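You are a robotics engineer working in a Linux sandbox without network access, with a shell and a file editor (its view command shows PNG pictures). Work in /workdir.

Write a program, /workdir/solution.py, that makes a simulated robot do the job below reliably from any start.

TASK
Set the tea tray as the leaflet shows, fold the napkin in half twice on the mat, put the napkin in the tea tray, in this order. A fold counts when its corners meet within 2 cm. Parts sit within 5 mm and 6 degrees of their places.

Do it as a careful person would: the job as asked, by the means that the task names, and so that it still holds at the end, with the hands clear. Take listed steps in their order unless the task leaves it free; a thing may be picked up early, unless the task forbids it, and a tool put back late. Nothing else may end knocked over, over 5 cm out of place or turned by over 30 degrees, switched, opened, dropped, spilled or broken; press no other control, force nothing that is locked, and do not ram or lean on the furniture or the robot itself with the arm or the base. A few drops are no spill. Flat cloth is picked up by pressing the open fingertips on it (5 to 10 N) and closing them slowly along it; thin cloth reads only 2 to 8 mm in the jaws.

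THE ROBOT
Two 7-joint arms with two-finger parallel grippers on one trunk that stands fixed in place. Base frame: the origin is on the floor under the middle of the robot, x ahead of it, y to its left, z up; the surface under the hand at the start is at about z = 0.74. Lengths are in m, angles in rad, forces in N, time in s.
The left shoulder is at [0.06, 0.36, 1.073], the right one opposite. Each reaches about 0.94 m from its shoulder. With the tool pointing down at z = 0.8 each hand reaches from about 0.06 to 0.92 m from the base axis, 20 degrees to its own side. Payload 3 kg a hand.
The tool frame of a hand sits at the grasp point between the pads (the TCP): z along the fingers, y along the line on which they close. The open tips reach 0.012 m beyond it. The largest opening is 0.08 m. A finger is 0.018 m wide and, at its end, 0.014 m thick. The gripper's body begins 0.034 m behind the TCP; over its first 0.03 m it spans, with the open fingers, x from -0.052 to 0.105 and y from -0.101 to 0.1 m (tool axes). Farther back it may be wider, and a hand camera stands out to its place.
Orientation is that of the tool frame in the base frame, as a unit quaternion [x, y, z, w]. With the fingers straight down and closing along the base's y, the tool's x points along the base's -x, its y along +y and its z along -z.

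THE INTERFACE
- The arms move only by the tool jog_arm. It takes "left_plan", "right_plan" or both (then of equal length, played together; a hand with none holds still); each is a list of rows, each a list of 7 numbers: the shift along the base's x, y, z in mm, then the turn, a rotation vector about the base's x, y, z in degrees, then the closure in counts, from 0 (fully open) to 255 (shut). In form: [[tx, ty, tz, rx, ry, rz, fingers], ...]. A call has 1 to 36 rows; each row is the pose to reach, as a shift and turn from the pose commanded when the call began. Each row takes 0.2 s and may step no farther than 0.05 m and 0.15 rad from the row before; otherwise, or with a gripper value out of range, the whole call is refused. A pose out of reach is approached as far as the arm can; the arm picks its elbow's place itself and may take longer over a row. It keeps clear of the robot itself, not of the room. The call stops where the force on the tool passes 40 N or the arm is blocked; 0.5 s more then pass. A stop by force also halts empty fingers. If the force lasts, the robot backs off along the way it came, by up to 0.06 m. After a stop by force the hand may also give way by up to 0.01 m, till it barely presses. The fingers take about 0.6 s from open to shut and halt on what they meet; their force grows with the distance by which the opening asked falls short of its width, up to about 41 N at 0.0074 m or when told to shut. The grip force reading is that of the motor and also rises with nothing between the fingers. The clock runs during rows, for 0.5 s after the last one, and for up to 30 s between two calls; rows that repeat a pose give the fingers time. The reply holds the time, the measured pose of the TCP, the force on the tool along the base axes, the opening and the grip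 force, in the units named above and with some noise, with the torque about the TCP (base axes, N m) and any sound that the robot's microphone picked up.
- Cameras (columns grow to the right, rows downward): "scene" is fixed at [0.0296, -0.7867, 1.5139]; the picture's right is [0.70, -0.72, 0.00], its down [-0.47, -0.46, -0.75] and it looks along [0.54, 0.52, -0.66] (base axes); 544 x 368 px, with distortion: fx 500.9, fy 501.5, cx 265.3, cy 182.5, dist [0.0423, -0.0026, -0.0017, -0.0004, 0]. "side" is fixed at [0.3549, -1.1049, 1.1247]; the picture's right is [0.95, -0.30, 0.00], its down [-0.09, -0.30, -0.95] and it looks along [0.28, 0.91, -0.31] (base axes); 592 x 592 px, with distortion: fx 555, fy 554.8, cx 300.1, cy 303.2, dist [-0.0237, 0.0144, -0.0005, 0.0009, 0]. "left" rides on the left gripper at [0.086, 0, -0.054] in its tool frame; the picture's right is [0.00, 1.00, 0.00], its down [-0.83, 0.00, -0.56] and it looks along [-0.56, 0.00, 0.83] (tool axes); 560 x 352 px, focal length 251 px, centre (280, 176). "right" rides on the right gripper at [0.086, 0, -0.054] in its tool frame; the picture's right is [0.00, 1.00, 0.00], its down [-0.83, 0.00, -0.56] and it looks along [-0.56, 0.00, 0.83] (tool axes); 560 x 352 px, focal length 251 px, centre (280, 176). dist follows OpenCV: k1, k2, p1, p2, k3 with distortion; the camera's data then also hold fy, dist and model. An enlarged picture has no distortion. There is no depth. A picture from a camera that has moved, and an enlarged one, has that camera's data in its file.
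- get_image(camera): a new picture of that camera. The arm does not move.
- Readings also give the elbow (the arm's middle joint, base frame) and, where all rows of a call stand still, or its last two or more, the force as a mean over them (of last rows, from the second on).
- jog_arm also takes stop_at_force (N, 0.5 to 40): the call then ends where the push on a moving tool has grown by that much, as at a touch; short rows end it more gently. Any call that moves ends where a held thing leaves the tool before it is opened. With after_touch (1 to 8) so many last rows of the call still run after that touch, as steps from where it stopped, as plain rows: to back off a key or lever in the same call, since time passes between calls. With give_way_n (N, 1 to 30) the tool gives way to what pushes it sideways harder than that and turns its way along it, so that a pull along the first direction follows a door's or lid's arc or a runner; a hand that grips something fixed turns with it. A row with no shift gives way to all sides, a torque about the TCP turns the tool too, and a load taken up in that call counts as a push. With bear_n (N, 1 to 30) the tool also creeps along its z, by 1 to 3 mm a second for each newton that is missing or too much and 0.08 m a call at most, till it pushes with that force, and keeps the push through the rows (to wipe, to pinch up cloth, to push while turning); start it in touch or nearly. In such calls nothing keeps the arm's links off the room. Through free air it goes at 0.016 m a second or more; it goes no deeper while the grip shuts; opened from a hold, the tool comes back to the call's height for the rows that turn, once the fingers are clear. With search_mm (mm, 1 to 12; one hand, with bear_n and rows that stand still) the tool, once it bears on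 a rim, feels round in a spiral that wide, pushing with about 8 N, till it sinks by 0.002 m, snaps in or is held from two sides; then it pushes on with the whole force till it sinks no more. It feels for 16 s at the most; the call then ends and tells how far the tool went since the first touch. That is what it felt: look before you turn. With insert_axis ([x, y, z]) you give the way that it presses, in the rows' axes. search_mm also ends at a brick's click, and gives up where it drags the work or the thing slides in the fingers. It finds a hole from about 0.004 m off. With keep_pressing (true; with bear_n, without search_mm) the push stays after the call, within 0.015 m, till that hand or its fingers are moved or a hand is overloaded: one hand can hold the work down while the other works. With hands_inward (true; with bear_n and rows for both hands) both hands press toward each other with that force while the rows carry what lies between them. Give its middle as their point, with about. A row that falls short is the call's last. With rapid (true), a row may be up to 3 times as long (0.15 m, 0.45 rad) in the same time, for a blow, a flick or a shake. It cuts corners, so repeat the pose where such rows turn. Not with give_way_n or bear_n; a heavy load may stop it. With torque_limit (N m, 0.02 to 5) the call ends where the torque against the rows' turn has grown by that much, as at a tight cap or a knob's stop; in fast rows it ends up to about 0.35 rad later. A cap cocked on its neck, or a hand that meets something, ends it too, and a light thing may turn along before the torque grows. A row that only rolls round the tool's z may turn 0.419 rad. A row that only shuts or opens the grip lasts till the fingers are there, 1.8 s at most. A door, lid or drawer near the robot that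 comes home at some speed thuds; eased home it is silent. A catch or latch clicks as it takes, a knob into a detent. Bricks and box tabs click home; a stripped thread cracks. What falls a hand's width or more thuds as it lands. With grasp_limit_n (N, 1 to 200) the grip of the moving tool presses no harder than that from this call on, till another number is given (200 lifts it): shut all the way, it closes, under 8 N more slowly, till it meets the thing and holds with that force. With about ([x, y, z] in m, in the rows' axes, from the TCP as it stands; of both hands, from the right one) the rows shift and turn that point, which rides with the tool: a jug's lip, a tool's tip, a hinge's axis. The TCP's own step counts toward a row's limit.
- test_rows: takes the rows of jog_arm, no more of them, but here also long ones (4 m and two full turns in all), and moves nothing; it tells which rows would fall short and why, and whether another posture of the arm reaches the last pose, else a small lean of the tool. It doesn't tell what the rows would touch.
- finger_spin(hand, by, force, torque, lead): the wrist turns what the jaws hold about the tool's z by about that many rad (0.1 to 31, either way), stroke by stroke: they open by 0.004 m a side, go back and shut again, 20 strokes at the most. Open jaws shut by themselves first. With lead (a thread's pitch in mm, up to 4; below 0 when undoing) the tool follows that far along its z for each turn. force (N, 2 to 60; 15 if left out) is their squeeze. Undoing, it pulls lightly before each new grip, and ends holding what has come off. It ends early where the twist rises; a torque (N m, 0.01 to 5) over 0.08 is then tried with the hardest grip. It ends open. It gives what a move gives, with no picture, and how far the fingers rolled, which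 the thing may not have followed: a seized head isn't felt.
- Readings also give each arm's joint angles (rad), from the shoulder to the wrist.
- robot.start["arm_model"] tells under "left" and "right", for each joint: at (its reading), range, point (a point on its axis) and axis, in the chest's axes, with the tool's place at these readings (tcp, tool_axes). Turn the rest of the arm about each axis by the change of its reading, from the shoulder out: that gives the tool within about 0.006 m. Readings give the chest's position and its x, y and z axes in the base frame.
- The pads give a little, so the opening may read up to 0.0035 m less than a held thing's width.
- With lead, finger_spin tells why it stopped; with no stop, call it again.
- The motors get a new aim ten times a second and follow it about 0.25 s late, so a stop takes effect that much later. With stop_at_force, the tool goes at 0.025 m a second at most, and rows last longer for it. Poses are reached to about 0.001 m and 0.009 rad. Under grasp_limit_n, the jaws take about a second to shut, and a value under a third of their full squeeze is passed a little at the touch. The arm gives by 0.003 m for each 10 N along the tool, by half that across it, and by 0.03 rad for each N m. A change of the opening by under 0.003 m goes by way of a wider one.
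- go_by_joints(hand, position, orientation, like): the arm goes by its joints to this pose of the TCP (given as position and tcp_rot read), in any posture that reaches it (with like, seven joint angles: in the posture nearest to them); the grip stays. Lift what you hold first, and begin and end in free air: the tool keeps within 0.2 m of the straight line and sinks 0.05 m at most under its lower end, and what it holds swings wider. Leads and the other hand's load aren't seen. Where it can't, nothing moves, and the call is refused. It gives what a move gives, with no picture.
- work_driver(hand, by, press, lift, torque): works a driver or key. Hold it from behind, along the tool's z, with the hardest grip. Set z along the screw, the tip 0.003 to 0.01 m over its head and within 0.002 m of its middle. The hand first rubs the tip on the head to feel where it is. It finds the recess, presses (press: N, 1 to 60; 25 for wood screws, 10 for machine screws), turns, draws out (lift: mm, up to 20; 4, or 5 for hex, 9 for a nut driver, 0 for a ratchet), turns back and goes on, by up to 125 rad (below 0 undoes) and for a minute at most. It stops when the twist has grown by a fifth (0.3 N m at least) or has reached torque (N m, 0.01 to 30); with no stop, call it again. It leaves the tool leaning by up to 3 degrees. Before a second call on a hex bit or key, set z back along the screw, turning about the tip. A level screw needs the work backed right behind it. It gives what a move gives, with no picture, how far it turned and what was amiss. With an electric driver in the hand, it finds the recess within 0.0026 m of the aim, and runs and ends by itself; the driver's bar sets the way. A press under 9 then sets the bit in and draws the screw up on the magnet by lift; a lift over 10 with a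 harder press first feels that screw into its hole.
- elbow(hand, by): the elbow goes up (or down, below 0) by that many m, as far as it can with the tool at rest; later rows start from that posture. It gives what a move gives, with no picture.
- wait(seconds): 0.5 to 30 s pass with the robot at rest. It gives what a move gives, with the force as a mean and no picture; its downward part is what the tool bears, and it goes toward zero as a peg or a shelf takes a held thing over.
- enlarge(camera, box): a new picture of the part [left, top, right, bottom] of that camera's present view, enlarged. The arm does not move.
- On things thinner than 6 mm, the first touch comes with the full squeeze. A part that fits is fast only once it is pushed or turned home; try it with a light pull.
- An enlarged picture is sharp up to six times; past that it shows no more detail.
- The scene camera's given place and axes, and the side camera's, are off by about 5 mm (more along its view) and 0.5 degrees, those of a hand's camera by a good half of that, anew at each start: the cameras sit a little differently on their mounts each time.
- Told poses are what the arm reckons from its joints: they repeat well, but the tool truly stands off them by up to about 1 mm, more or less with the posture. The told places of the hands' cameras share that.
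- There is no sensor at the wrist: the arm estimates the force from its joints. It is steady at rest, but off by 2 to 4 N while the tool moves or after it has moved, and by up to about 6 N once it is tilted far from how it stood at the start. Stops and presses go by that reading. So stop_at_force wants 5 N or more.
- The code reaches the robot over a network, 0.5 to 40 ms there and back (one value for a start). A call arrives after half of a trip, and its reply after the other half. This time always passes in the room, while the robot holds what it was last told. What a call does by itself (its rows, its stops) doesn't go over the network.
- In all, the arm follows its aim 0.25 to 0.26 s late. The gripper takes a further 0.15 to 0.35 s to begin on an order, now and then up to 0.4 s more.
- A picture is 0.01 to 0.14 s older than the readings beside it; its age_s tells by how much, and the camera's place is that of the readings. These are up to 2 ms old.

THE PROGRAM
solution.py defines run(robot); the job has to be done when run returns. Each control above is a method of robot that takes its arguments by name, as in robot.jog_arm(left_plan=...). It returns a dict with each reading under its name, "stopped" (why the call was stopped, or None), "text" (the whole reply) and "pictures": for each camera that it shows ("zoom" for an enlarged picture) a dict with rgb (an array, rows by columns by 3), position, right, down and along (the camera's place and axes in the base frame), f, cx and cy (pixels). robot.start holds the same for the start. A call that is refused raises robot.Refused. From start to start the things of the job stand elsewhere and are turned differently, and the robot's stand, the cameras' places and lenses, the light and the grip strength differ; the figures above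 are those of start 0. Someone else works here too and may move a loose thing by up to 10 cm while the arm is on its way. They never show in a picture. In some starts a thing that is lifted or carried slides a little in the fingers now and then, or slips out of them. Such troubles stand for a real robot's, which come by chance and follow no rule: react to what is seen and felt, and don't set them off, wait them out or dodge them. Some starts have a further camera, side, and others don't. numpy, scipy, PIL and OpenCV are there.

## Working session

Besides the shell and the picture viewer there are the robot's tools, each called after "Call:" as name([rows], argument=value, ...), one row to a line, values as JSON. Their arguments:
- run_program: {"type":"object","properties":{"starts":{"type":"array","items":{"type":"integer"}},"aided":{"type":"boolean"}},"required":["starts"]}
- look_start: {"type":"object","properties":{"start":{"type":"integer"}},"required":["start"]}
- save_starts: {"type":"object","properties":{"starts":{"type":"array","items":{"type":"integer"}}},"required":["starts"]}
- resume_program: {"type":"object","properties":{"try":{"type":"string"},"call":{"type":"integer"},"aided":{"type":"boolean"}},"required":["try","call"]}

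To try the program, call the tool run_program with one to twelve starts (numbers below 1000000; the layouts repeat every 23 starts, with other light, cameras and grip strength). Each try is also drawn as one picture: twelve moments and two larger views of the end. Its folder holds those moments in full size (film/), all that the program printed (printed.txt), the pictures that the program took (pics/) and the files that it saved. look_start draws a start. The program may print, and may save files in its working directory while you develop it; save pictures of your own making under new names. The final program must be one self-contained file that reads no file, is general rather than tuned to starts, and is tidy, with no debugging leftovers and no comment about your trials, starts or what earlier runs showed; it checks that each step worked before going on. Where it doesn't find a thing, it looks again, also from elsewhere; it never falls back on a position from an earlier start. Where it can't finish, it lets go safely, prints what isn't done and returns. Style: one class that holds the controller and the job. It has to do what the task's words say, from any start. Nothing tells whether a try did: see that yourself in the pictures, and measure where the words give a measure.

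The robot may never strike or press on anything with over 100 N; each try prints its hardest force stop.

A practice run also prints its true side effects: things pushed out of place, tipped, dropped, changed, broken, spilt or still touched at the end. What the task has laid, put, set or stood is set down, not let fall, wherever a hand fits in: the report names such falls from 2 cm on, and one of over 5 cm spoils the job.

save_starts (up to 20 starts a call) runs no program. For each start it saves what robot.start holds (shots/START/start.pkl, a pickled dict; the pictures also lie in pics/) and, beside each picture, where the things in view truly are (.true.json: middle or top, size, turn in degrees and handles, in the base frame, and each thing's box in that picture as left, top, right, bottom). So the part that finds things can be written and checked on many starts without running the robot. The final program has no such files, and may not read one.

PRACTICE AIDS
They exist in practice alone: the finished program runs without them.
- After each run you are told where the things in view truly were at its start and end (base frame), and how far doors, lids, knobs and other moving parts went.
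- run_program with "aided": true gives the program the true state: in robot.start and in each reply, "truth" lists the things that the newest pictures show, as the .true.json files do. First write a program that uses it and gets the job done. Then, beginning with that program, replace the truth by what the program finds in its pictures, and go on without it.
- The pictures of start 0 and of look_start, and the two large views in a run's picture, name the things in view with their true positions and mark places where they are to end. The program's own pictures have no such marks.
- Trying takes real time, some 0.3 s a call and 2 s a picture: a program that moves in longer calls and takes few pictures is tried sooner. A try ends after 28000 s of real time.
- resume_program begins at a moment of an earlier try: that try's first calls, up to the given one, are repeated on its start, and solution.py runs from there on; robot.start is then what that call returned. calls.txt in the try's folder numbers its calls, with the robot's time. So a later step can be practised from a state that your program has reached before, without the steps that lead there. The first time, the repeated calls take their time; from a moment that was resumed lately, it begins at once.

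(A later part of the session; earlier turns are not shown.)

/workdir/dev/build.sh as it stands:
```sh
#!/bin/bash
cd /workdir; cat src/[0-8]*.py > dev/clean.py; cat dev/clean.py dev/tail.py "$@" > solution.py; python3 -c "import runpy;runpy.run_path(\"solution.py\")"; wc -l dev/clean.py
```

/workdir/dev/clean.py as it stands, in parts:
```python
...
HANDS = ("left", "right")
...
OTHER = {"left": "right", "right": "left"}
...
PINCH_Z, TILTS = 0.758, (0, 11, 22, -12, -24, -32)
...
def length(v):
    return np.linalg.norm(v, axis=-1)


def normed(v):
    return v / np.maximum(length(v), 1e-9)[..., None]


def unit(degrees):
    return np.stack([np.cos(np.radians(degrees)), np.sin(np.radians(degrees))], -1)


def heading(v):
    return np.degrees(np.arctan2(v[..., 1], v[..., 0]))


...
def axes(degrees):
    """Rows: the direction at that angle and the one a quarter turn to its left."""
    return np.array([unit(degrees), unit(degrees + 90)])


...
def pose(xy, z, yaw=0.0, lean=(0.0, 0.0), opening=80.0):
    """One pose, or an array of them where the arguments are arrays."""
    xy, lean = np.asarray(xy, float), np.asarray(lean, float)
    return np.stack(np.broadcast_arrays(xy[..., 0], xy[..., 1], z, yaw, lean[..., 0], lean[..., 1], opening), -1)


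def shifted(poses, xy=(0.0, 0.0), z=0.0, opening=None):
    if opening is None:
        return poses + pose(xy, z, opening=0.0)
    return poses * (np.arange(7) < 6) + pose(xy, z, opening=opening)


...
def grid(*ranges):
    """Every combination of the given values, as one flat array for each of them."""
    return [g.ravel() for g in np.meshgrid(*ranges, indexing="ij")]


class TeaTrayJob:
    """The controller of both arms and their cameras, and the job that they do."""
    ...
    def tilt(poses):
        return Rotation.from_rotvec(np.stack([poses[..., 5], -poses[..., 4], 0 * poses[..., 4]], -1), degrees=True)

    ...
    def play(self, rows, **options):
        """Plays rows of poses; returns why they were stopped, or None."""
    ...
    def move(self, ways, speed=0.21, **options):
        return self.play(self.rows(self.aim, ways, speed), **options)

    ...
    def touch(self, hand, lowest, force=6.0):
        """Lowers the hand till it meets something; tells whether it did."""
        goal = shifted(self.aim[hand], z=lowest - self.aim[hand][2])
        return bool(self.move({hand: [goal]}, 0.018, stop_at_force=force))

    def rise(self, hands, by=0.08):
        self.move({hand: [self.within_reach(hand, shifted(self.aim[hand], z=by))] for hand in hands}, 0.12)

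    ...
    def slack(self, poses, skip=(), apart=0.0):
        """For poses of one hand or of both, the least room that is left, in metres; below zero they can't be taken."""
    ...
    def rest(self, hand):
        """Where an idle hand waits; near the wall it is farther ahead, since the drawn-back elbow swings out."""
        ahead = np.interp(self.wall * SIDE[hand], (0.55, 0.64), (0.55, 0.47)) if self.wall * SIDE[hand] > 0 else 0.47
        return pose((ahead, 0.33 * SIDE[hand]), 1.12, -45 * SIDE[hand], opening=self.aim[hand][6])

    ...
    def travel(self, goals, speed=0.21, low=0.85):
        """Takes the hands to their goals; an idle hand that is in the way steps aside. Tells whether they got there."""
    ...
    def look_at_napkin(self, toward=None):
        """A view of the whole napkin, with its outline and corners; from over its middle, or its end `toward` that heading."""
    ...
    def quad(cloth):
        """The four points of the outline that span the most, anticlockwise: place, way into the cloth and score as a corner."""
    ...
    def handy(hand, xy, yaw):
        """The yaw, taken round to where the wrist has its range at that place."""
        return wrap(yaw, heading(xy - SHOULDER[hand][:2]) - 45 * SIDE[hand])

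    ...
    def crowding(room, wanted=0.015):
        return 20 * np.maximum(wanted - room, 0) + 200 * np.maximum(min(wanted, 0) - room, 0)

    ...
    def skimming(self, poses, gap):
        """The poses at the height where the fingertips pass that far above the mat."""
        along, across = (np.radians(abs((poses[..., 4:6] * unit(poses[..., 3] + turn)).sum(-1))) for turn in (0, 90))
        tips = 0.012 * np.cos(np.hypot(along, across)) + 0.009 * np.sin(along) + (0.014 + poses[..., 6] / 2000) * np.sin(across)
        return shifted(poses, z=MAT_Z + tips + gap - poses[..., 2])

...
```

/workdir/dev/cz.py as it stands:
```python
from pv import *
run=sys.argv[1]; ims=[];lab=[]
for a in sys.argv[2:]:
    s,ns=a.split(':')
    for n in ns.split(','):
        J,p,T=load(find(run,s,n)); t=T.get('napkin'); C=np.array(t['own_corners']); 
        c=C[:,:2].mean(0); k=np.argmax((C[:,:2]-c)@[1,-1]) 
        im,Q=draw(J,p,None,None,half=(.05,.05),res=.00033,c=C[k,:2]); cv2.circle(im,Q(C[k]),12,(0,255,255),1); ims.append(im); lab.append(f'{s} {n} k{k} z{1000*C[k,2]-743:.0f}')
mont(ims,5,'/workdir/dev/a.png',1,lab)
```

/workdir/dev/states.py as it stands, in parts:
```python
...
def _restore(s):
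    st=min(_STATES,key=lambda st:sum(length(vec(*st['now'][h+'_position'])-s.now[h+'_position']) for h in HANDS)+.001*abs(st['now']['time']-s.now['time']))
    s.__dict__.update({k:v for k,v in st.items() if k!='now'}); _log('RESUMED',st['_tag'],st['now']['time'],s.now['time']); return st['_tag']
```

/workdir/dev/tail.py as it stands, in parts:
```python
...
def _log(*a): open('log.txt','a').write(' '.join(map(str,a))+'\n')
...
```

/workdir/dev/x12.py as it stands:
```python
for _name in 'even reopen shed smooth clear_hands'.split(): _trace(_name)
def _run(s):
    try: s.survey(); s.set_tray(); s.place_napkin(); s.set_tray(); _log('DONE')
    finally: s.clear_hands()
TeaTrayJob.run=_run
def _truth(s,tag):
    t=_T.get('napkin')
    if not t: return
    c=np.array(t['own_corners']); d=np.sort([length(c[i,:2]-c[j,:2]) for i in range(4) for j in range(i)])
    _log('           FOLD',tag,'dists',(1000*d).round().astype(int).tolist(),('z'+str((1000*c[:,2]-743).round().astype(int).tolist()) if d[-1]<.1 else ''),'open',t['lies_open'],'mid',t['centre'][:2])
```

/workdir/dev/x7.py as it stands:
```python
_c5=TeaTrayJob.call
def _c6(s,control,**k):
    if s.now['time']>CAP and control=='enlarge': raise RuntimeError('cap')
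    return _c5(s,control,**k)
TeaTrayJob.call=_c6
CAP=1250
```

View /workdir/dev/a.png

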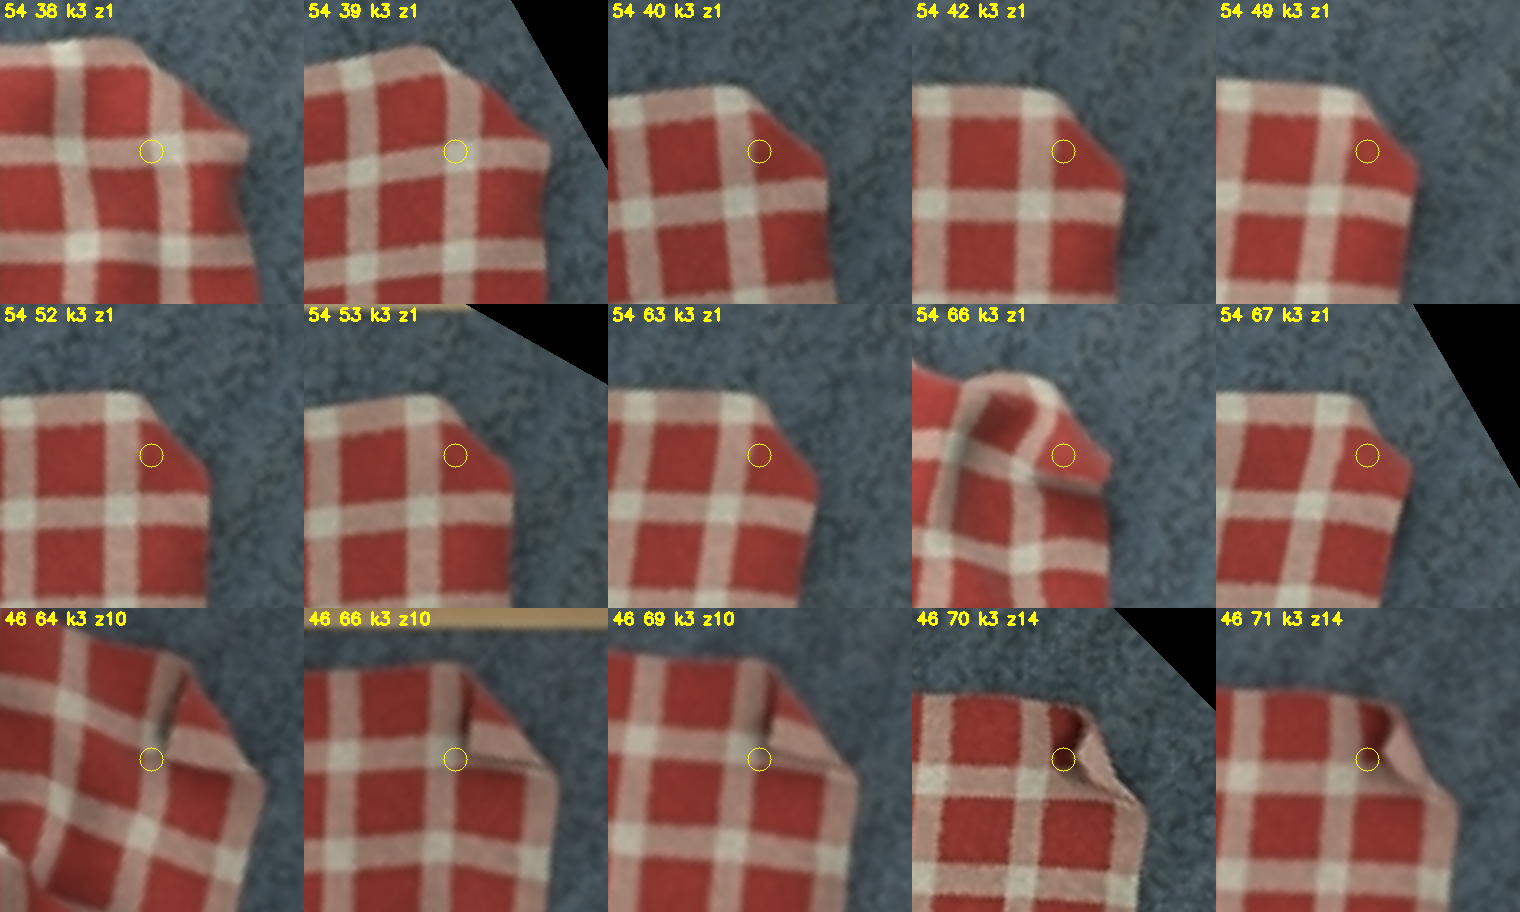

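```bash
cd /workdir/dev; grep -l RESUMED *.py; cat $(grep -l RESUMED *.py | tail -1) | head -40; grep -E 'LOOK p(42|43|53) ' ../runs/100_start54/log.txt; grep -E 'LOOK p(66|70) ' ../runs/100_start46/log.txt; grep -E 'LOOK p(102|103) ' ../runs/100_start55/log.txt; head -5 ../runs/100_start54/calls.txt; nproc; uptime
```

```text
mkres.py
states.py

import base64,zlib
_STATES=pickle.loads(zlib.decompress(base64.b64decode(b'eJzVm3dcU9f7x1kqWlScdRv33uLWw1CjojiqVq2KAQJBwxCCuPc2lqpxUhUnqKiAgCy5LPequHBUIQECwS1SxfW7Obmfk1qx39p+f69Xv/wBeXPPPs8493lyFltsriQ2oT9TVK0XqForzSWeXir9Bwu51F2hUtb2DvDyndPR2dXHT9rRK0Cu8JT4+UnmqJRWzn5SVx9vf4VfgKtCtUmlLEdLqpQVvN0MRTapHE1WqBxMXVSrVGNUrR1NHSusUMksleXcFHN8pfoqZu69VGtWG56aK037qZycnIZ95H/oL0cThcpljUOvmsfEOXNrPiCNVxSNjmt0k3Tvpv95SeiwFw9OMfnCj4qvrizn5+khU6hkFWSV9KORWf1+LDX51tdbb3h1ZpeGNMvZxc0KiyaVl13R+tZ6YWg9e5pt1SHfLlb1sLG1NvwVehtrq289gF8lH4mbfr1kFk6yuk4BynJePgHeCsN/Pu+0vKHTzpr2FX5r01JKXjuvXWYe68IN3afqeiHGmYQ5WcW/WDaYrDyyquKETi6c97g+ZN18P07fmazul9u7E7ROOuQnKXc05LB9p1EeJHeG7S15CSEbmsYcvVDbnrz2svO/vnoxsfZVl/RVBHLC4AN9fNy+NFRzHqrxO9TduEOyWmXtj1V2u4YDFh+ISL5wd5/tlwaqb60XX9ZWQQb8Ep6cPP7+XmEFyykkLnJpGRtk5mi2ks5OFFKv06/Ny18jO+nfHC5lqJVZu1VPyHXHnmvspuURutHmXpKyttncsEJ1JoSuGWYxSkvsit2aSi1DucH2p04FvjhlqGvJ13WWSeTuZQ3D0ID19/4NJQWbzhLfDh32zX941VCxglwqcZdLy+rYwlBPlN7GvGmywwNybHvO1JP7NxrkyuQ14UWal+sLhnYsFHqF+fLo/bRvDz3PzCNWbSYHpb26b2hk/0xbQ+VAiVyukpVTlvd3lcglfrxm0Z3r9ec752A5nbaaw6lW8qWUFfVj4FfB200ls1CW85X4KfypJaiokEpErhI3tz8b4emSV5KBewtJ39jvJk4Kvk3CG0xy6/tQa5heRf8AD4mfSOHp/SctzIpsO6LBdi2JvTRY9k38rU9bqOrlKZ8h8vUJdJP+p3YqNIhbHLQ9j2R2qeFWcPfmp+1UknpLvKRykWuA75800amOuuvHFRoya/XpVTWLb3zSRICyvLfEd0ZZQxgRAJm1H9XKxKTS6TX9HTtnkxUXfJ+4744gQ65Oy0n0MnJ5n3nW2zdmk67PfXenexwlK+/0XNH+SDZpur1nUemzY8RiYPEbLj2b2A89/J3ywREycM6Y6Iq/ZBNJxtMJzWpGk3RNlTY7C4z1zep6afKLs8nMBm0qP1obReydLu7sbJpDxqVlXLPqG0OWLmszYW7lHGJXc8GzDS1PktS4VdUz6uYQm+pjPOeNiCMmT/IuVW6ZQ7okOfQ7fzyO2DYbuOr7rsbniyfstdszIIf0T/ZOf7j6JOHWm7zTDcshI2qHBYZ9jCEf0qbGdv8+h0jrfVhxM/IEGfA6yXehaw6b78IO9dud88khk0aYuMT/dIiccpmTV21+DlHNaLZbHrKT8aDp6xoOzIgl77be3v3DamP9fpdtJh1Q5ZAdR/O63p+xj3EHd5uq31aPJ/PNVDWfhuSQOecGeYw6E0kSe7640utoDtloej4rsPN+xm2sW6ndFPGkVD5qzdL4HLJGtKh+3f4RpM/eYw6XTueQ6PpbKnxYv4Mx5jf3ttWHWpk5xG/0eN98+1DGdeMed/j5fQKJt5oR5/wgh9R7XG/DlpjjjB+XGzWguAdHXtud9zukyyGevlYnVo08QXoFturwssTYHxj9zQ5foe1nriZRkX3tKjbaw7i3bNqWDkUnyckczZ6VVdVsPcBYj5La9pN/qa9m8wdj/j2Gh9Su19pYH4z6s5Z8+MW1u7F/MPqPiZ287qitmo0fjPEXFyUM+m24mgyxHKl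7tSOIMeb/SmD1Io+xWeNSSfcmdU3sJqrZ+oGxforxgQlrpWq2/mCs/4l1NxU3ZhrHA8Z4XqR069RooZqIWmw8adFIzhj7D847blfNfjtHupZsKPRYa1wfMNbHr92zfZFb1OTcubrKvqOXMYb8gXXtlh/rtyGFRE5zmvp2r7E9MNp7tjm8zqDjxvGBMT4wxtf5YqXrPyaqSYb/1cQzFtsZj5bH7p+0M4bx3QX9LqfOTyO+Jp7rs86qydJDQc2Pxx9g3MSt0mqT3gnkuM1ZcdMbapKdZZ+aaynlwLAv4FcV5p2uZJ1MnkxvYSbPNs4fjPk/FRjz7xiyLCnmkZpY3IhWFj7cyBj2DKxuM7FVy7hU4n0zZ9bH18b5gTE/MOZ3tJJtl6HlNGR/+uTvbL79mfHQlO3DSiSxjDNbdQyp+jCNPCK7ijZWM5YHo/xjgVG+fcC7A/cbath4wBgPGOORH540rWVbDanZ/olt1PgNjGEfweqx2f0/rkwlRx7G1fPtoSHWYz7EJ02Yy3iJwiU12jSS8YslG+896ZhCdDW/vRlvryERjs8fV3w5nwMPe3Xm6LO6R9jzcpUODm9SmETaDgsIMh+pIf3WljvVtOk2Drx3otl629C97DnsP/hCC/O6b8plkOmLrg8d8YNxPmDMB4z5HIruYrHVQ0OeHbmV3P7KLA4MfwY2jd7a2MfxFCkoDErO9teQd21Ejz4O3sWBl9fQ6fa12c2ew38VCpx5rbH/FLt00rrxk9ltF2uY/oChP2Doj2zs8G4KpYa073rJctKR7Rz4cLnG2v3qPew5/B/4wqi1nTJvpJPQNYcfn9qmIbYX46NUYc6MYb/AsF/5yZZhFQ5oyJOkW3Ynw0M4MOQPDPnTCgz5a1ns7jI6UkO2DarR0mXXcg4MfwquHJt2cEXzJMaxe+2dvk85TdzbnG4QfErD9BUMfQVDXw9MbXY797xxvGCMF4zxgjHe3E1LNnS8pSHzdbr1g95v4MCwP2DYnzyB0+bkJ6suZJDm5x86zlYb5QcM+QFDfsBRTY5WuvTdGeL2oX/5tCcaMipKs/ZhNwVjnCfAeRO75Qa95RjvLS6V3z9yluzr9nPKN281RBaXOmbVaiVjrzP1sns/jmKcf/jJ9MjmqUQtK507rkIuuWLldqcFt48D5zazbz7hxWaiEXhinesfkrOiGd+9PqzUv14aabprgs3uGrnk0bX8nj1/2c2BcT4C43wEznx3cE0P63Ticj32aUHjXKbfYOg3GPoNhn7vsax1uGv7XKK0b25fRfETB5773u/CsIUH2fOGVd5NcgpOYJzs5ByW+DaDZPf3d5vfK5fZIzDsUY7AsEfgqOHdmxxoeoaI/K81OjMwl+kTGPoEhj45h3W6U3V0LtkyIdjFo/EhbprAYXVCmx12XUnAAX49++xqHcVYZ/J+q2taCtn96/pNE6fw449u22LKkAMcGP4JDP8Ehn96UP3RiH2euSTfOkE7ZuYeDozzx0OBcf4A3xoTE1twNI00GjLM8nFALmlwd+PYDd2DOTDOW2Cct8AX5lUbfGRfOpm6ICytx9JcIt8YeWf+yk0ceO248IU1Xu1nz1sk1ImJuhXPOG2/102v7RlkZ1T5BYt/zCWzN4ec+iViFQd2edMgqeGlMPa8mtW16z3TEsl9rVvPCztySbNRyU9OuUdw4M5WSUEjD/ky7rNz/ZtW+8LJrwK/n7LmRdLRU6RBw/TnNUJzife7b0JmloRzYNhrMOw1GPb6hzFNwqecMO73ZIGx32DsNxj7HbxqkXsol0tiLatcfG11kAPDn4Hhz8DwZ3eTfhU9v2jUbzD0+57A0G8w9Lvei773+mQZ5QUMeQFDXsCQl0mtdmxenpvL/CMY/hEM/wiGf9w++fXIK89ymb8Dw9+B4e/A8HdZG8ZXqvM+l0zuM7tFdNXNHBjvF3cExvtFnbPRGZKKecQ8xHFl+zknODDsCxj2BQz78v276ouO1MojVffOquwwJoqbIDDkFQx5BUNet3aZ2ftVkzxSf/8e1cR2kRwY9gkM+wSGfbrlfvXlgI55pNXBS/V9LSI4MM7HtwXG+RiM83HtnzscW90nj7iPejqocuJRDgz7BoZ9A8O+jbu2TpY5OI8sHDtobB+vI9x4gXE+BON8CMb5cHN5XdMG3+UxfQFDX8DQFzD05UbfIb9KnfPILou4pIuTwjjwaln3xDqz1pCbAiPeANbdDFiy9mUKqTnz4NbjM/LIwYgbtTtvCeXA8Kdg+FMw/Ol3By3GvAnMY/o6VmDoKxj6Coa+brrnYuWwPI+cmSZelLpsPwcunjcvS+SpYs+neOe0mzkrmvGDD9esRxSmkkzr1DPKn/KYvoOh79cFhr5XH9x4ya2f88jFoqVVve/EceBbcYu7rS3dy/j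GRUvfoHlbWXnEZ0bPW9BXdCiPXLXb0E8UGMeBH7jtXP/EZi83RmC8f4Dx/rEh4t4rz5g8cn3rbs/MmnEcGPYGDHsDhr35Ja93xInUPHL78dEty6NOcmCc/8A4/10TGOc/6/rbpr+/bKwPRn0w6oNRf+Sokubiu8b6YNQfJTDqg1E/aMXYhz/lG+uDUR+M+mDUv5IQtf3uC2N9MOpfFRj1wahf5Zn12OYfjfXBqA9GfTDqj2jhU8X7m3y2f2Dsn5PA2D8w9m/9pMvnTn6bz+QHDPkBQ37AkJ9LQe2WmTbPZ/ILhvxeFhjyC4b8WtF4Zz5JJ+4xFXfFc2DoHxj6B4b+OZZqf1P1yyeJm4b+cMAlgQND/4cLDP0HQ//XdRoc9WBIPjmhbW9q1yqRA8P+gGF/wLA/F9z2y1uPyydH+lqH3i9K5MCwn2DYz4sCw35W2mHWyk+ST3b3zmt8pvopDgz7DYb9BsN+D6Xx4XyyqWfCtuO9kzkw/McwgeE/wPAfayy44HJz88kqm6Bq26dxHBj+Cwz/BYb/Ote74fiRK/NJct2ug1IdUjgw/CcY/vO8wPCfYPhPSxrfziffDJdl/xQdxYEn5HUYR9LXMp5+oHftpRXCWPlaLg9NdM6JRLz/zgX1rnzy9mXH9uf6R3NgnHeHCIzzLhjn3VU0np5PioJfBX48E8OBcf4B4/wDxvnnTJUtZNbJfHLPISm9x6iTHBjvZ2C8n50VGO9n5Wn83qhPYOgTGPoEhj4NovF+oz6AoQ+DBYY+gKEPK45FeH933yjPYMgzGPIMhjxn0PxCPgnW3HpRI+AUB54V1rr0Zpdwxni/Pi0w3q8taD7CKI9gyCMY8giGPDrQ/IWWJKQ3q1P1YAoHrvF6eZ9XTyO5gQIjHgJGPGQZzXdoScSjRaHXglM58Meh/SfOvXeCMeITYMQn0mh+REv268aKEtPSOLB2kHbYiDaxjPH+Bsb7W7rAeH8zo/kVLbPvYNh3MOw7GPbdjuZjtIQr/H719yYJnL3AeH8F4/0VjPfXJTR/o2XyAIY8gCEPYMhDCs33aJl9AsM+gWGfwLBPJun6/JCWpAyM/2FH9RQO3Lj0eOo35yMYI94DRryH0HySlsR61SqabJnKgWFfbAWGfQHDviyi+SctOTxD5zq4UxoHfimunulqFsN4uHrAzKJtWxgjXp9M81NassuTu99pfDoHhn0Awz6AYR8+0HwWzxvry184ZnDgs5sV6sS+8Yxx3gTjvAnGebM/zX9pmb8Dw98NEBj+Dgx/t4Dmy7RkX9DL4bMjkjjwShOXY7vCDjMumK0svjRgMSu/oNFYlZlbJEmi+TQt2br+3GnJ7VMcGO/3YLzfg/F+/47m34zyBIY8gSFPYMhTX5qfM/YPRv/9BEb/YPQ/j+bvtCQ0z3RuW6ckDvxj+EJL89xDjBEvBSNemkDze1pmn8Gwz2DY51Ka/+PlqUbk8QVx6RwY9gAMewCGPehN84NG+QVDfvsIDPkFQ37n0PxhAfPvYPh3MPw7GP49juYXC5j9AMN+gGE/XtN8YwHhT44V1S/TOLDmaVbD4HWxjK2WTgw5d+pnxglTJgR7TQwhPWk+soDZi14Cw16AYS/AsBeBNF9ZwPQLDP0CQ79iaf6ygCQ9OdyxQJHCgb912uQRuj6ScdyrFT++XLeE8Zg9mgrjxh0mJTSfWcDO32Ccv8E4f9vQ/GYBCco5MuN9cDLXQ+Cp+zOLwhYdY2zSpf+dRWP7kQCa7ywg4Vtmzm38IZUD/7ZT9LFWSDRjxGfAiM9E03xoATuPgHEeAeM8UkzzoQVMP8DQDzD0oxvNjxYwf99dYPh7MPy9P82P8uu57WfTHrdTGCPeA0a8B4x4TxTNnxYwfw6GPwfDn7+g+VPjeoGxXmCsV1eaPzWWB6M8GOVn0nxqAYt3gRHviqD5U6N8gSFfYMjXM5o/LWD2EQz7CIZ97ETzpwXMHnUWGPYIDHvkQ/OnBex8DMb5GIzz8TGaPy1k+geG/j2h+dJC1j8Y/YPRf0eaLy1k+wfG/nnR/GghOb6h0Y0f1yQyRjwKjHhUOM2PFpIKJRNPPKh9ggP3skl8dPTmeu4RzYcWMnsAhj0Awx60o/nPQqaPYOjjDJrvNI4fjPEfofnNQhYPACMeoKP5y0Jysn/fji8zEhgfm/zcV3XtIGN8f6INzV8WsvM3GOdvT5qfLGTxeTDi84doPrKQyRsY8lZA842FTP/A0L9WNJ9YyM5bYJy3PGj+0FgfjPqhND9YyPwNGP4mn+b/jOsNxnq3oPk94/5Lab7OuL5glq+k+TmjPIAhD7k0/6Zj9qwZzafpyNPn5gci3WIYI5/mSvNlOvY+v4/mv3TM/4Lhf9U0v6Vj/rEJzV/p2PqBsX4Smp/SMf+/h+abdOw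8lk3zRzq2fo1pPkjH3o/BeD92pvkeHcsX7Kb5HB2T9wc0P6Nj8taQ5lt0bH2n0PyJkXfSfIiO6fN9mt8wjvcHmm/QMfkKpvkD4/jv0vyAju3PRBqvL2L9Z9H4eRF7n7lF48lF7DxHv8BX3tlVIpf7qxzfKc29fQLpFxQr+Ct8fH2lbionpYVCOluhUnbo0tGms0jh6SX17yvyVIhkEn+RxFvk3l7kOpv/4CZynSPyceef+It8Ar1VfDW+qEpsu6jidv5nh7Ky/svPzr4+/p4KTx9v1RRVazF5UFfa7nq6RExuNoobXbSisZi8pF9E7iZVWtHiCldfZz8fhaF0lsuIzOeH3onJ4+20STEZJfwHX0+WKivRau4+fq5SWgnfZBaTR5f0P5fF5Dq6+MbQhY/fzABDYS5ZP4pGcWLumv7P6Edi7myl/r77bleSKqvTwh5+nvyq+DkHeropZCrWr7KaoVtPbw/+oaF3sW2X4bRH4eF0H09vBb9QHnKpv2E+94URcQ+TZ52L7j1BzAlDE9uaRogygg9oxFxa0OTWr9KCxKRkVTszq6EJYk7tvXX9yId9MVWp3IXfMjp6SXcL3TBlLTG5e2zBeHkxv5olNmT+4w0yqbIK/cr2H1Zfg2WMTpq+8M29ZmLyos4mRdL0RVJlZUP5T5b/0TqHzUvKtxBzt4/VnJsjPiYmV4TlIvGGlvglNdQzrr+tuTAlko2NKHGnP/wWC538bgOE5WabJOai9V3VnCdV1jCU/sMOkOj2/XY94iKV1YWeP9kCct4wMDz9fA/UU+kS8cPju+3vu58XxQ0yvwjRaTEp7tKycPaND2Iuv0G4Jf9ZTH5bQcVUzJVgnYT5GjeBXH4ZO2jPhVQxd1EoTIqfH3qrla/jN8FVJvVXiD7ZBK5tD3VRA4cOYq6e8IE8pxs9ld9gQ3nJbMNgafPPsIqoR4R60k9aM5brdqht53FdJYbH6IMT/svKSaXKjnpxEtEV4hVbLvcJFElEigA/b5HExSdAIVLIpCKFj4+8lb9oLq/oht21rjLeos6mAHHKN4/1y9ZEquxEV+Rr2xGqi1PM9Gv+vliq/w77DClvRkxUyqpU0L2kemvDBIuco7I35ne7cs/wQaq0NuzKH2voBWluzhCjAHMPqXJNliobCuZO5Okt8uNH3FvU2jAP/Xe326iUS/Wjpk2JfLzZFESu/GMPvpbLHBFvDb0CXGX6v4F6y+g/Q+rWl5Z09fHy4lvhi/E7LxXxFlYk95T6oyG+O34p5J7e0vb6yu4SP37VfLw99MA68uCV8LNBduksak037d80yAZ/GGTPT8c4RF9aJpW78dV4VRXRZ2ihzKF4+tPR6J/wG+of4Mc/8PGW8g6pa8du3f66Q5JlfLaANv/GXeb9bK+eXzWtPy65zb9QLPhZde36VbPS1/hn29v937i9f9ys7v/Ozer2FUc9w2Z1/7rt/eM6dPv/sxO8IHX5atHr8bU1bL5avL/mOC3LCFBaOCskHiplxc69Ovfp2r2PTTeVshx/0pHT+2bK8u4SV36lVDIP2XQHy8pB2uUFD6elGO4hlXeRenh6+3/hKtZfuNi0xsE6kd4QW0k+uQpooRcgFTu/BwSUcd+x7HuCf6nTXi/OlG7bMlVL6oV7eg4oCSFPvGK21urObhKm9Hrx5NKdBp1s+wh/f3+T8E/vKU43NTUx4TtQ1p8XGuKeg4uQ3CP+94qi57gIaVv2NUjxZ1cVS52ml+Nb/PS2YmnZtwv/0tT/1n1GOoYyO51em873H99qLGNKf/9W4xeGyzc4vTUd7lffbRSm+U+vNwrN/KMbjkIbf+eSI2bxT+85Yhp/5aojtRpfvr1Y+jW3F9HvP7rAiEb+C3cY0dQ/u8aIVv7mTUbHulRAqd2x/4n//THoYZcRJwvIrEb33l63PUHWtQ9Lzp5SQHr4Nrn5Zs4e8u15X0eFRQExyd0xY6/XfG6ftHdWhSNaYtPG0tdlcxjXycxMGjxaS0rmOg1dfSWW6+4QOzLTXUu+7bNlc0+rWJLycOF9aWUtmR261TLVOpQMny/2fHMin1jfqt156xBfklXHukQ5KZ+8fL6hX/CHvZxbTNZSkWk+Gee86Xhz82hOVqL0+r52PokbN7pT8O04UrxxXKkuKY8kPKjcb3VoOFncqdGqha55pMqQXKls0Y/E6lJ+jeqV8ohrQM/qYVd3cNtkx0MOROSSaIesWqk9I7mdh1zX3T+dSybOtDr/YW8iaTO4fR1feS75UCntZKvGkSRGXbzfvEYuWbfxwXZ7rx3EbtGpLlvjNSS58pbx3QYGcZfrr0xuO01DWo7q8zohK5zLnNznkCRAQ0qVZ11cvJPJ1DdmPV7V15DdLReMXqc7QXSbL6atTlOT1Yuli2WX95JZXVUjG3i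qiUwyt1qHzJmc2dXJ949XVZPcOhkZL+1CP42Fjahl+jt/a6P3tx26/Im/DTv5m1PyPjfb/76/xd9P/O1pwd/+acCua8cuX3EmYQG7JfVp6KXMgJ12cmn4nYIBYhLycWtzxXdBYvKix9yqP21JKjNg97h881871QsRkywazRorJmf0/9idLOaiDAGuzwN23EsEjIoRsDvPokufBezSESYSIlC/ixeVGbAj0dXLJZnu8y4zYPeHaN7nwaJcP/2oD4qJBt2mGWI7YvJ8Po1giLlMBOxenQl9ujOqg5h7Z/jP5wE78stv0vdr7yaIyaVV7+Kb7f2Zn/OWxG1n1Uu/ELDLmXLJ9bmdSMzdrHulgrNPJt/t41KHD5M3lhmw47Ls1vR0PBP2u3jpNERQfQ0f/jRgxyb5lsVkPw/YpSBsdv02Dd2JOdV/CNiF6qOXbpO+ELCL/w8BO+4qLz6zzkWLuSt3autDomJyTb8DDlvEtqb6oNzCUjE5oQ/BpSzjhTO69wRrFycxV5A3jV+M4WUF7CKFteRu6utU9xGTEixOmQE7xNDYWfCvBew+C/TRiBz5LGDHQtn08eedGQN2X/0G8bdCfOSDEORNEWJ9fzfEV0EIMqcIH1iI738lMPO/EGYpM1QKlRRziICSp0hrfCFU+kr/tP9MMacR1Nq2KozAV7oV/sU1QNrx/wDKxMjz')))
def _restore(s):
    st=min(_STATES,key=lambda st:sum(length(vec(*st['now'][h+'_position'])-s.now[h+'_position']) for h in HANDS)+.001*abs(st['now']['time']-s.now['time']))
    s.__dict__.update({k:v for k,v in st.items() if k!='now'}); _log('RESUMED',st['_tag'],st['now']['time'],s.now['time']); return st['_tag']
 370.9 #189   LOOK p42 area 1.02 0.96 0.93 0.84 0.40 [319 330 332 329] [467 460]
 384.7 #197   LOOK p43 area 1.01 0.97 0.94 0.89 0.65 [314 326 329 335] [459 463]
 524.2 #261   LOOK p53 area 1.00 0.98 0.88 0.96 0.65 [313 328 328 335] [459 464]
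 568.1 #273   LOOK p66 area 0.95 0.79 0.96 0.94 0.40 [307 307 329 327] [440 458]
 609.4 #298   LOOK p70 area 1.02 0.94 0.97 0.97 0.40 [318 334 333 331] [467 464]
 851.5 #437   LOOK p102 area 1.00 0.93 0.98 0.81 0.54 [303 338 324 344] [465 462]
 867.0 #444   LOOK p103 area 1.01 0.92 0.95 0.84 0.40 [326 337 330 319] [466 462]
1 1.0 s jog_arm
2 2.7 s jog_arm
3 2.7 s get_image
4 2.8 s get_image
5 4.0 s jog_arm
2
 10:19:42 up 17:38,  0 users,  load average: 0.06, 0.22, 0.36
```

```bash
cd /workdir/dev; cut -c1-400 mkres.py; ls -t x*.py | head -5; cut -c1-200 $(ls -t x*.py | grep -v -E 'x7|x12' | head -1); cat ../src/3_see.py | sed -n 1,127p
```

```text
import sys,pickle,glob,base64,zlib
S=[]
for a in sys.argv[1:]:
    run,s,n=a.split(':'); fs=sorted(glob.glob(f'/workdir/runs/{run}_start{s}/p*look.pkl'))
    f=fs[int(n)] if n.startswith('-') else glob.glob(f'/workdir/runs/{run}_start{s}/p{int(n):03d}_*.pkl')[0]
    p,st,T=pickle.load(open(f,'rb')); st['_tag']=a; g=glob.glob(f.rsplit('/',1)[0]+'/fold'+f.split('/p')[-1][:3]+'.pkl'); st['_fold']=pickle.load(open(g[0],'rb')) if g else None
    S.append(st); print(f'{run}_start{s}',st['_calls'],st['now']['time'])
open('/workdir/dev/states.py','w').write('''
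import base64,zlib
_STATES=pickle.loads(zlib.decompress(base64.b64decode(%r)))
def _restore(s):
    st=min(_STATES,key=lambda st:sum(length(vec(*st['now'][h+'_position'])-s.now[h+'_position']) for h in HANDS)+.001*abs(st['now']['time']-s.now['time']))
    s.__dict__.update({k:v for k,v in st.items() if k!='now'}); _log('RESUMED',st['_tag'],st['now']['time'],s.now['time']); return st['_tag']
'''%base64.b64encode(zlib.compress(pickle.dumps(S))))
x7.py
x12.py
x28.py
x27.py
x26.py
def _tr(s,tag,f,peek=True):
    s.call('get_image',camera='scene'); c=np.array(_T['napkin']['own_corners'])[[2,1,0,3]]; d=c-c[0]; d[:,:2]=d[:,:2]@axes(f).T
    _log('NOTE',tag,'max',round(1000*length(c[:,None]-c).max()),'top',c[0],(1000*d[1:]).round().astype(int).tolist())
    if peek: _peek(s,tag,[*_T['napkin']['centre'][:2],.77],.17)
def _draw(s,rows,back,_f=TeaTrayJob.draw):
    h=list(rows)[0]; n=len(rows[h]); k=[0,int(.55*n),int(.72*n),int(.86*n)]
    for a,b,t in zip(k,k[1:],'abc'): s.play({h:rows[h][a:b]}); _tr(s,t,0)
    return _f(s,{h:rows[h][k[-1]:]},back)
TeaTrayJob.draw=_draw
def _even(s,fold,_f=TeaTrayJob.even):
    s.read_fold(s.look_at_napkin(toward=fold['facing']+225),fold); _tr(s,'f',0); raise RuntimeError('stop')
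def _run(s):
    _restore(s); fold=s.even(s._fold); TeaTrayJob.even=_even; s.stow(fold)
TeaTrayJob.run=_run
CAP=6000
    # ---------------------------------------------------------------- pictures

    def picture(self, hand, around=None):
        """A picture of that hand's camera, enlarged to the points `around` if there are any."""
        tool = Rotation.from_quat(self.now[hand + "_tcp_rot"]).as_matrix()
        box = None
        if around is not None:
            nominal = dict(hand=hand, tool=tool, position=self.now[hand + "_position"] + tool @ CAMERA_PLACE,
                           axes=tool @ CAMERA_AXES, f=251.0, centre=vec(280, 176))
            pixels = self.pixels(nominal, np.reshape(around, (-1, 3)))
            box = np.r_[np.maximum(pixels.min(0), 0), np.minimum(pixels.max(0), [560, 352])].astype(int)
        if box is None or min(box[2:] - box[:2]) < 30:
            raw = self.call("get_image", camera=hand)["pictures"][hand]
        else:
            raw = self.call("enlarge", camera=hand, box=box.tolist())["pictures"]["zoom"]
        return self.develop(hand, raw)

    def develop(self, hand, raw):
        rgb = np.asarray(raw["rgb"], np.float32)
        logs = np.log(cv2.GaussianBlur(rgb, (0, 0), 0.9) + 4)
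        colour = np.dstack([logs[..., 0] - logs[..., 1], logs[..., 2] - logs[..., 1], logs[..., 1]])
        if hand not in self.wood:
            woody = colour[(abs(colour[..., 0] - 0.18) < 0.16) & (abs(colour[..., 1] + 0.47) < 0.25)]
            self.wood[hand] = np.median(woody[woody[:, 2] > np.percentile(woody[:, 2], 40)], 0)
        picture = dict(hand=hand, tool=Rotation.from_quat(self.now[hand + "_tcp_rot"]).as_matrix(),
                       position=vec(*raw["position"]), axes=np.array([raw["right"], raw["down"], raw["along"]]).T,
                       f=raw["f"], centre=vec(raw["cx"], raw["cy"]), rgb=rgb, colour=colour - self.wood[hand])
        balls = []
        for side in HANDS:
            place = shifted(self.measured(side), opening=1000 * self.width(side))
            centres, radii, _ = self.arm(side, place)
            count = FINGERS if side == hand else None
            balls.append(np.c_[centres, np.minimum(1.5 * radii, radii + 0.015)][:count])
            if self.load[side]:
                radius, height, _ = PARTS[self.load[side]]
                balls.append([[*(place[:3] - UP * drop), 1.45 * radius] for drop in (0, height - 0.025)])
        picture["clear"] = ~self.hidden(picture, np.concatenate(balls))
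        return picture

    def hidden(self, picture, balls):
        """The pixels that the balls (x, y, z, radius) cover."""
        height, width = picture["rgb"].shape[:2]
        origin, rays = self.rays(picture, np.stack(np.meshgrid(np.arange(2, width, 4), np.arange(2, height, 4)), -1))
        offsets = balls[:, :3] - origin
        depths = normed(rays) @ offsets.T
        covered = (depths > 0) & (length(offsets) ** 2 - depths ** 2 < balls[:, 3] ** 2)
        return cv2.resize(covered.any(-1).astype(np.uint8), (width, height), interpolation=cv2.INTER_NEAREST) > 0

    def camera(self, picture):
        """The camera's place and axes, corrected for how it sits on its mount."""
        mount, tool = self.mount[picture["hand"]], picture["tool"]
        return picture["position"] + tool @ mount[:3], Rotation.from_rotvec(tool @ mount[3:]).as_matrix() @ picture["axes"]

    def pixels(self, picture, points):
        origin, frame = self.camera(picture)
        local = (points - origin) @ frame
        return local[..., :2] / np.maximum(local[..., 2:], 1e-3) * picture["f"] + picture["centre"]

    def rays(self, picture, pixels):
        origin, frame = self.camera(picture)
        return origin, at_height((pixels - picture["centre"]) / picture["f"], 1.0) @ frame.T

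    def on_plane(self, picture, pixels, z):
        origin, rays = self.rays(picture, pixels)
        return origin[:2] + rays[..., :2] * ((z - origin[2]) / np.minimum(rays[..., 2], -1e-3))[..., None]

    def sample(self, picture, layer, points):
        """The layer's values where the points (rows by columns) show; NaN where they are out of sight."""
        pixels = (self.pixels(picture, points) - 0.5).astype(np.float32)
        values = cv2.remap(layer.astype(np.float32), pixels, None, cv2.INTER_LINEAR, borderMode=cv2.BORDER_REPLICATE)
        values[cv2.remap(picture["clear"].astype(np.uint8), pixels, None, cv2.INTER_NEAREST) == 0] = np.nan
        return values

    @staticmethod
    def plane(centre, half, step, z, angle=0.0):
        """A level grid of points; its first index runs along `angle`."""
        offsets = np.stack(np.meshgrid(*[np.arange(-h, h + step / 2, step) for h in half], indexing="ij"), -1)
        return at_height(centre[:2] + offsets @ axes(angle), z)

    @staticmethod
    def blobs(mask, least=1):
        """The connected parts of a mask, the largest first."""
        count, labels, stats, _ = cv2.connectedComponentsWithStats(mask.astype(np.uint8))
        order = 1 + np.argsort(-stats[1:count, cv2.CC_STAT_AREA])
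        return [labels == label for label in order if stats[label, cv2.CC_STAT_AREA] >= least]

    @staticmethod
    def morph(mask, operation, radius):
        disc = cv2.getStructuringElement(cv2.MORPH_ELLIPSE, (2 * int(radius) + 1,) * 2)
        return cv2.morphologyEx(mask.astype(np.uint8), operation, disc) > 0

    @staticmethod
    def outline(place, half, count=40):
        """Points along the sides of a rectangle at place (x, y, yaw), and their outward normals."""
        frame, along = axes(place[2]), np.linspace(-0.93, 0.93, count)[:, None]
        sides = [(sign * frame[i], half[i], half[1 - i] * frame[1 - i]) for i in (0, 1) for sign in (1, -1)]
        return (np.concatenate([place[:2] + distance * normal + along * side for normal, distance, side in sides]),
                np.repeat([side[0] for side in sides], count, 0))

    def viewpoint(self, hand, target, cover, height, other):
        """A pose from which the hand's camera looks down on the target from about that height and sees the `cover`."""
        yaw, lean, aside = grid(np.arange(-210, 211, 15), (-30, -22, -12, 0), np.linspace(-0.4, 0.4, 9))
        skew = np.degrees(np.arctan(aside)) - 23 - lean
        poses = pose((0, 0), 0, yaw, lean[:, None] * unit(yaw))
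        eye, tool = at_height(target[:2] - (aside * height)[:, None] * unit(yaw), TABLE_Z + height), self.turn(poses)
        poses[:, :3] = eye - tool.apply(CAMERA_PLACE)
        local = (cover - eye[:, None]) @ (tool.as_matrix() @ CAMERA_AXES)
        right, down = abs(local[..., 0]) / local[..., 2], local[..., 1] / local[..., 2]
        unseen = np.maximum.reduce([right - 1.08, abs(down) - 0.68, np.minimum(-down - 0.33, right - 0.3), 0 * down])
        cost = (4 * np.maximum(0.025 - self.slack({hand: poses, OTHER[hand]: other}), 0) + 0.012 * (aside / 0.2) ** 2
                + 0.0001 * (skew ** 2 + abs(yaw - self.aim[hand][3])) + 0.03 * length(poses[:, :3] - self.aim[hand][:3])
                + unseen.max(1))
        return cost.min(), poses[np.argmin(cost)]

    def view(self, hands, target, cover, height, enlarged=True):
        """Looks down on the target and the points round it with the hand that suits best; the other steps aside."""
        options, cover = [], at_height(cover, MAT_Z)
        for hand in hands:
            other = OTHER[hand]
            aside = {other: self.rest(other)} if length(self.aim[other][:2] - target[:2]) < 0.42 else {}
            if aside and length(aside[other][:2] - target[:2]) < 0.42:
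                aside[other][2] += 0.08
            cost, goal = self.viewpoint(hand, target, cover, height, aside.get(other, self.aim[other]))
            options.append((cost, hand, {hand: shifted(goal, opening=0 if self.load[hand] else 80), **aside}))
        _, hand, goals = min(options, key=lambda option: option[0])
        self.travel(goals)
        return self.picture(hand, cover if enlarged else None)
```

```bash
cd /workdir/dev; python3 mkres.py 100:54:43 100:46:70 100:55:103 100:58:73; cat > x30.py <<'E'
def _slide(self, pts, skim=0, force=5, dwell=0):
    """pts[0..skim] skimmed, the rest pressed."""
    pts=np.array(pts); yaw,tilt=grid(np.arange(0,360,15),(0,11,22,32,-12,-24)); opts=[]
    for hand in HANDS:
        yaws=self.handy(hand,pts[0],yaw); bearing=0.012*np.sin(np.radians(tilt))-0.009*np.sign(tilt)
        poses=pose(pts[:,None]-bearing[:,None]*unit(yaws),PINCH_Z,yaws,tilt[:,None]*unit(yaws),0)
        cost=self.crowding(self.slack({hand:poses}).min(0))+0.0004*tilt**2+0.0005*abs(yaws-self.rest(hand)[3])+0.1*abs(unit(yaws)@normed(pts[-1]-pts[0]+1e-6))
        opts.append((cost.min(),hand,poses[:,cost.argmin()]))
    cost,hand,way=min(opts,key=lambda o:o[0]); _log('NOTE slide',hand,round(cost,2),way[0])
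    self.travel({hand:shifted(way[0],z=.06),OTHER[hand]:self.rest(OTHER[hand])})
    self.move({hand:[self.skimming(way[0],.009)]},.1)
    if skim: self.move({hand:self.skimming(way[:skim+1],.0035)},.04)
    self.touch(hand,self.skimming(way[skim],-.005)[2],5)
    if len(way)>skim+1: self.move({hand:shifted(self.aim[hand],(way[skim+1:]-way[skim])[:,:2])},.04,bear_n=force,insert_axis=[0,0,-1])
    if dwell: self.play({hand:np.array([self.aim[hand]]*dwell)},bear_n=force,insert_axis=[0,0,-1])
    self.rise([hand],.06)
def _rim(s,k=None):
    c=s.look_at_napkin(); q=s.quad(c); t=_T['napkin']
    if k is None: k=int(np.argmin([x['score'] for x in q]))
    else: k=int(np.argmin([length(x['at']-k) for x in q]))
    opp=q[k-2]['at']; out=normed(q[k-1]['at']+q[k-3]['at']-2*opp); inner=opp+((q[k]['tip']-opp)@out-.03)*out
    d=c['inside']@out; top=c['inside'][d>d.max()-.005].mean(0); rim=top+(d.max()-top@out)*out
    C=np.array(t['own_corners']); j=length(C[:,:2]-rim).argmin(); _log('NOTE rim',rim,'score',round(q[k]['score'],2),'true',(1000*(C[j,:2]-rim)@axes(heading(out)).T).round(),'z',round(1000*C[j,2]-743),'sides',(1000*length(C[[j-1,j-3,j-2],:2]-C[j,:2])).round())
    return rim,out
def _run(s):
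    tag=_restore(s); rim,out=_rim(s)
    if ':46' in tag:
        _slide(s,[rim-.05*out,rim+.012*out],1,8,4); rim,out=_rim(s,rim)
        _slide(s,[rim-.004*out,rim-.034*out]); rim,out=_rim(s,rim)
        _slide(s,[rim-.008*out,rim+.022*out]); rim,out=_rim(s,rim)
    else:
        _slide(s,[rim-.004*out,rim-.034*out]); rim,out=_rim(s,rim)
        _slide(s,[rim-.008*out,rim+.022*out]); rim,out=_rim(s,rim)
TeaTrayJob.run=_run
CAP=6000
E
./build.sh dev/c1.py dev/x12.py dev/x7.py dev/states.py dev/x30.py
```

```text
100_start54 197 384.7
100_start46 298 609.4
100_start55 444 867.0
100_start58 362 770.5
1945 dev/clean.py
```

Call:
resume_program(try="100_start54", call=197, aided=true)

```text
start 54: the program ran to its end; ended at 413 s after 18 calls; force stops 0; side effects: none; picture: runs/101_start54/film.png
truly, at the start (base frame, m): tea tray middle [0.728, 0.393, 0.751], turned -45.0 degrees; tea caddy middle [0.607, -0.414, 0.776], turned -32.0 degrees; sugar tin middle [0.874, -0.491, 0.767], turned 142.0 degrees; milk powder tin middle [0.726, -0.421, 0.765], turned -179.0 degrees; enamel cup middle [0.675, -0.512, 0.771], turned -76.0 degrees; napkin middle [0.714, -0.093, 0.761], its own corners [[0.746, -0.165, 0.747], [0.746, -0.072, 0.744], [0.695, -0.044, 0.787], [0.662, -0.191, 0.744]], 28% lying open; mat top [0.73, -0.095, 0.743], turned 90.0 degrees; tea tray top [0.701, 0.42, 0.746], turned -45.0 degrees; tea tray leaflet middle [0.388, 0.068, 0.873], turned 92.0 degrees
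truly, at the end (base frame, m): tea tray middle [0.728, 0.393, 0.751], turned -45.0 degrees; tea caddy middle [0.872, 0.389, 0.782], turned -32.0 degrees; sugar tin middle [0.827, 0.342, 0.773], turned 120.0 degrees; milk powder tin middle [0.781, 0.296, 0.771], turned -179.0 degrees; enamel cup middle [0.735, 0.248, 0.777], turned -78.0 degrees; napkin middle [0.673, -0.045, 0.744], its own corners [[0.837, 0.115, 0.744], [0.511, 0.129, 0.742], [0.503, -0.199, 0.741], [0.809, -0.19, 0.747]], 96% lying open; mat top [0.73, -0.095, 0.743], turned 90.0 degrees; tea tray top [0.701, 0.42, 0.746], turned -45.0 degrees; tea tray leaflet middle [0.388, 0.068, 0.873], turned 92.0 degrees
```

```bash
cd /workdir; grep -E 'NOTE|RESUMED|Error' runs/101_start54/log.txt
```

```text
RESUMED 100:54:43 384.7 384.7
NOTE rim [ 0.8135 -0.1924] score 0.66 true [-12.  -2.] z 1 sides [315. 317. 453.]
NOTE slide right 0.0 [ 0.8107 -0.1895  0.758  45.      0.      0.      0.    ]
NOTE rim [ 0.815 -0.17 ] score 0.4 true [-16. -18.] z 8 sides [302. 304. 434.]
NOTE slide right 0.05 [ 0.8143 -0.1595  0.758  45.      7.7782  7.7782  0.    ]
NOTE rim [ 0.8263 -0.2017] score 0.65 true [-20.  -5.] z 4 sides [306. 306. 437.]
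```

```bash
cd /workdir/dev; ls ../runs/101_start54/*.pkl; python3 cz.py 101 54:1,2,3; sed -i 's/mont(ims,5/mont(ims,4/; s/half=(.05,.05),res=.00033/half=(.06,.06),res=.00032/' cz.py
```

```text
../runs/101_start54/p001_look.pkl
../runs/101_start54/p002_look.pkl
../runs/101_start54/p003_look.pkl
../runs/101_start54/p004_look.pkl
```

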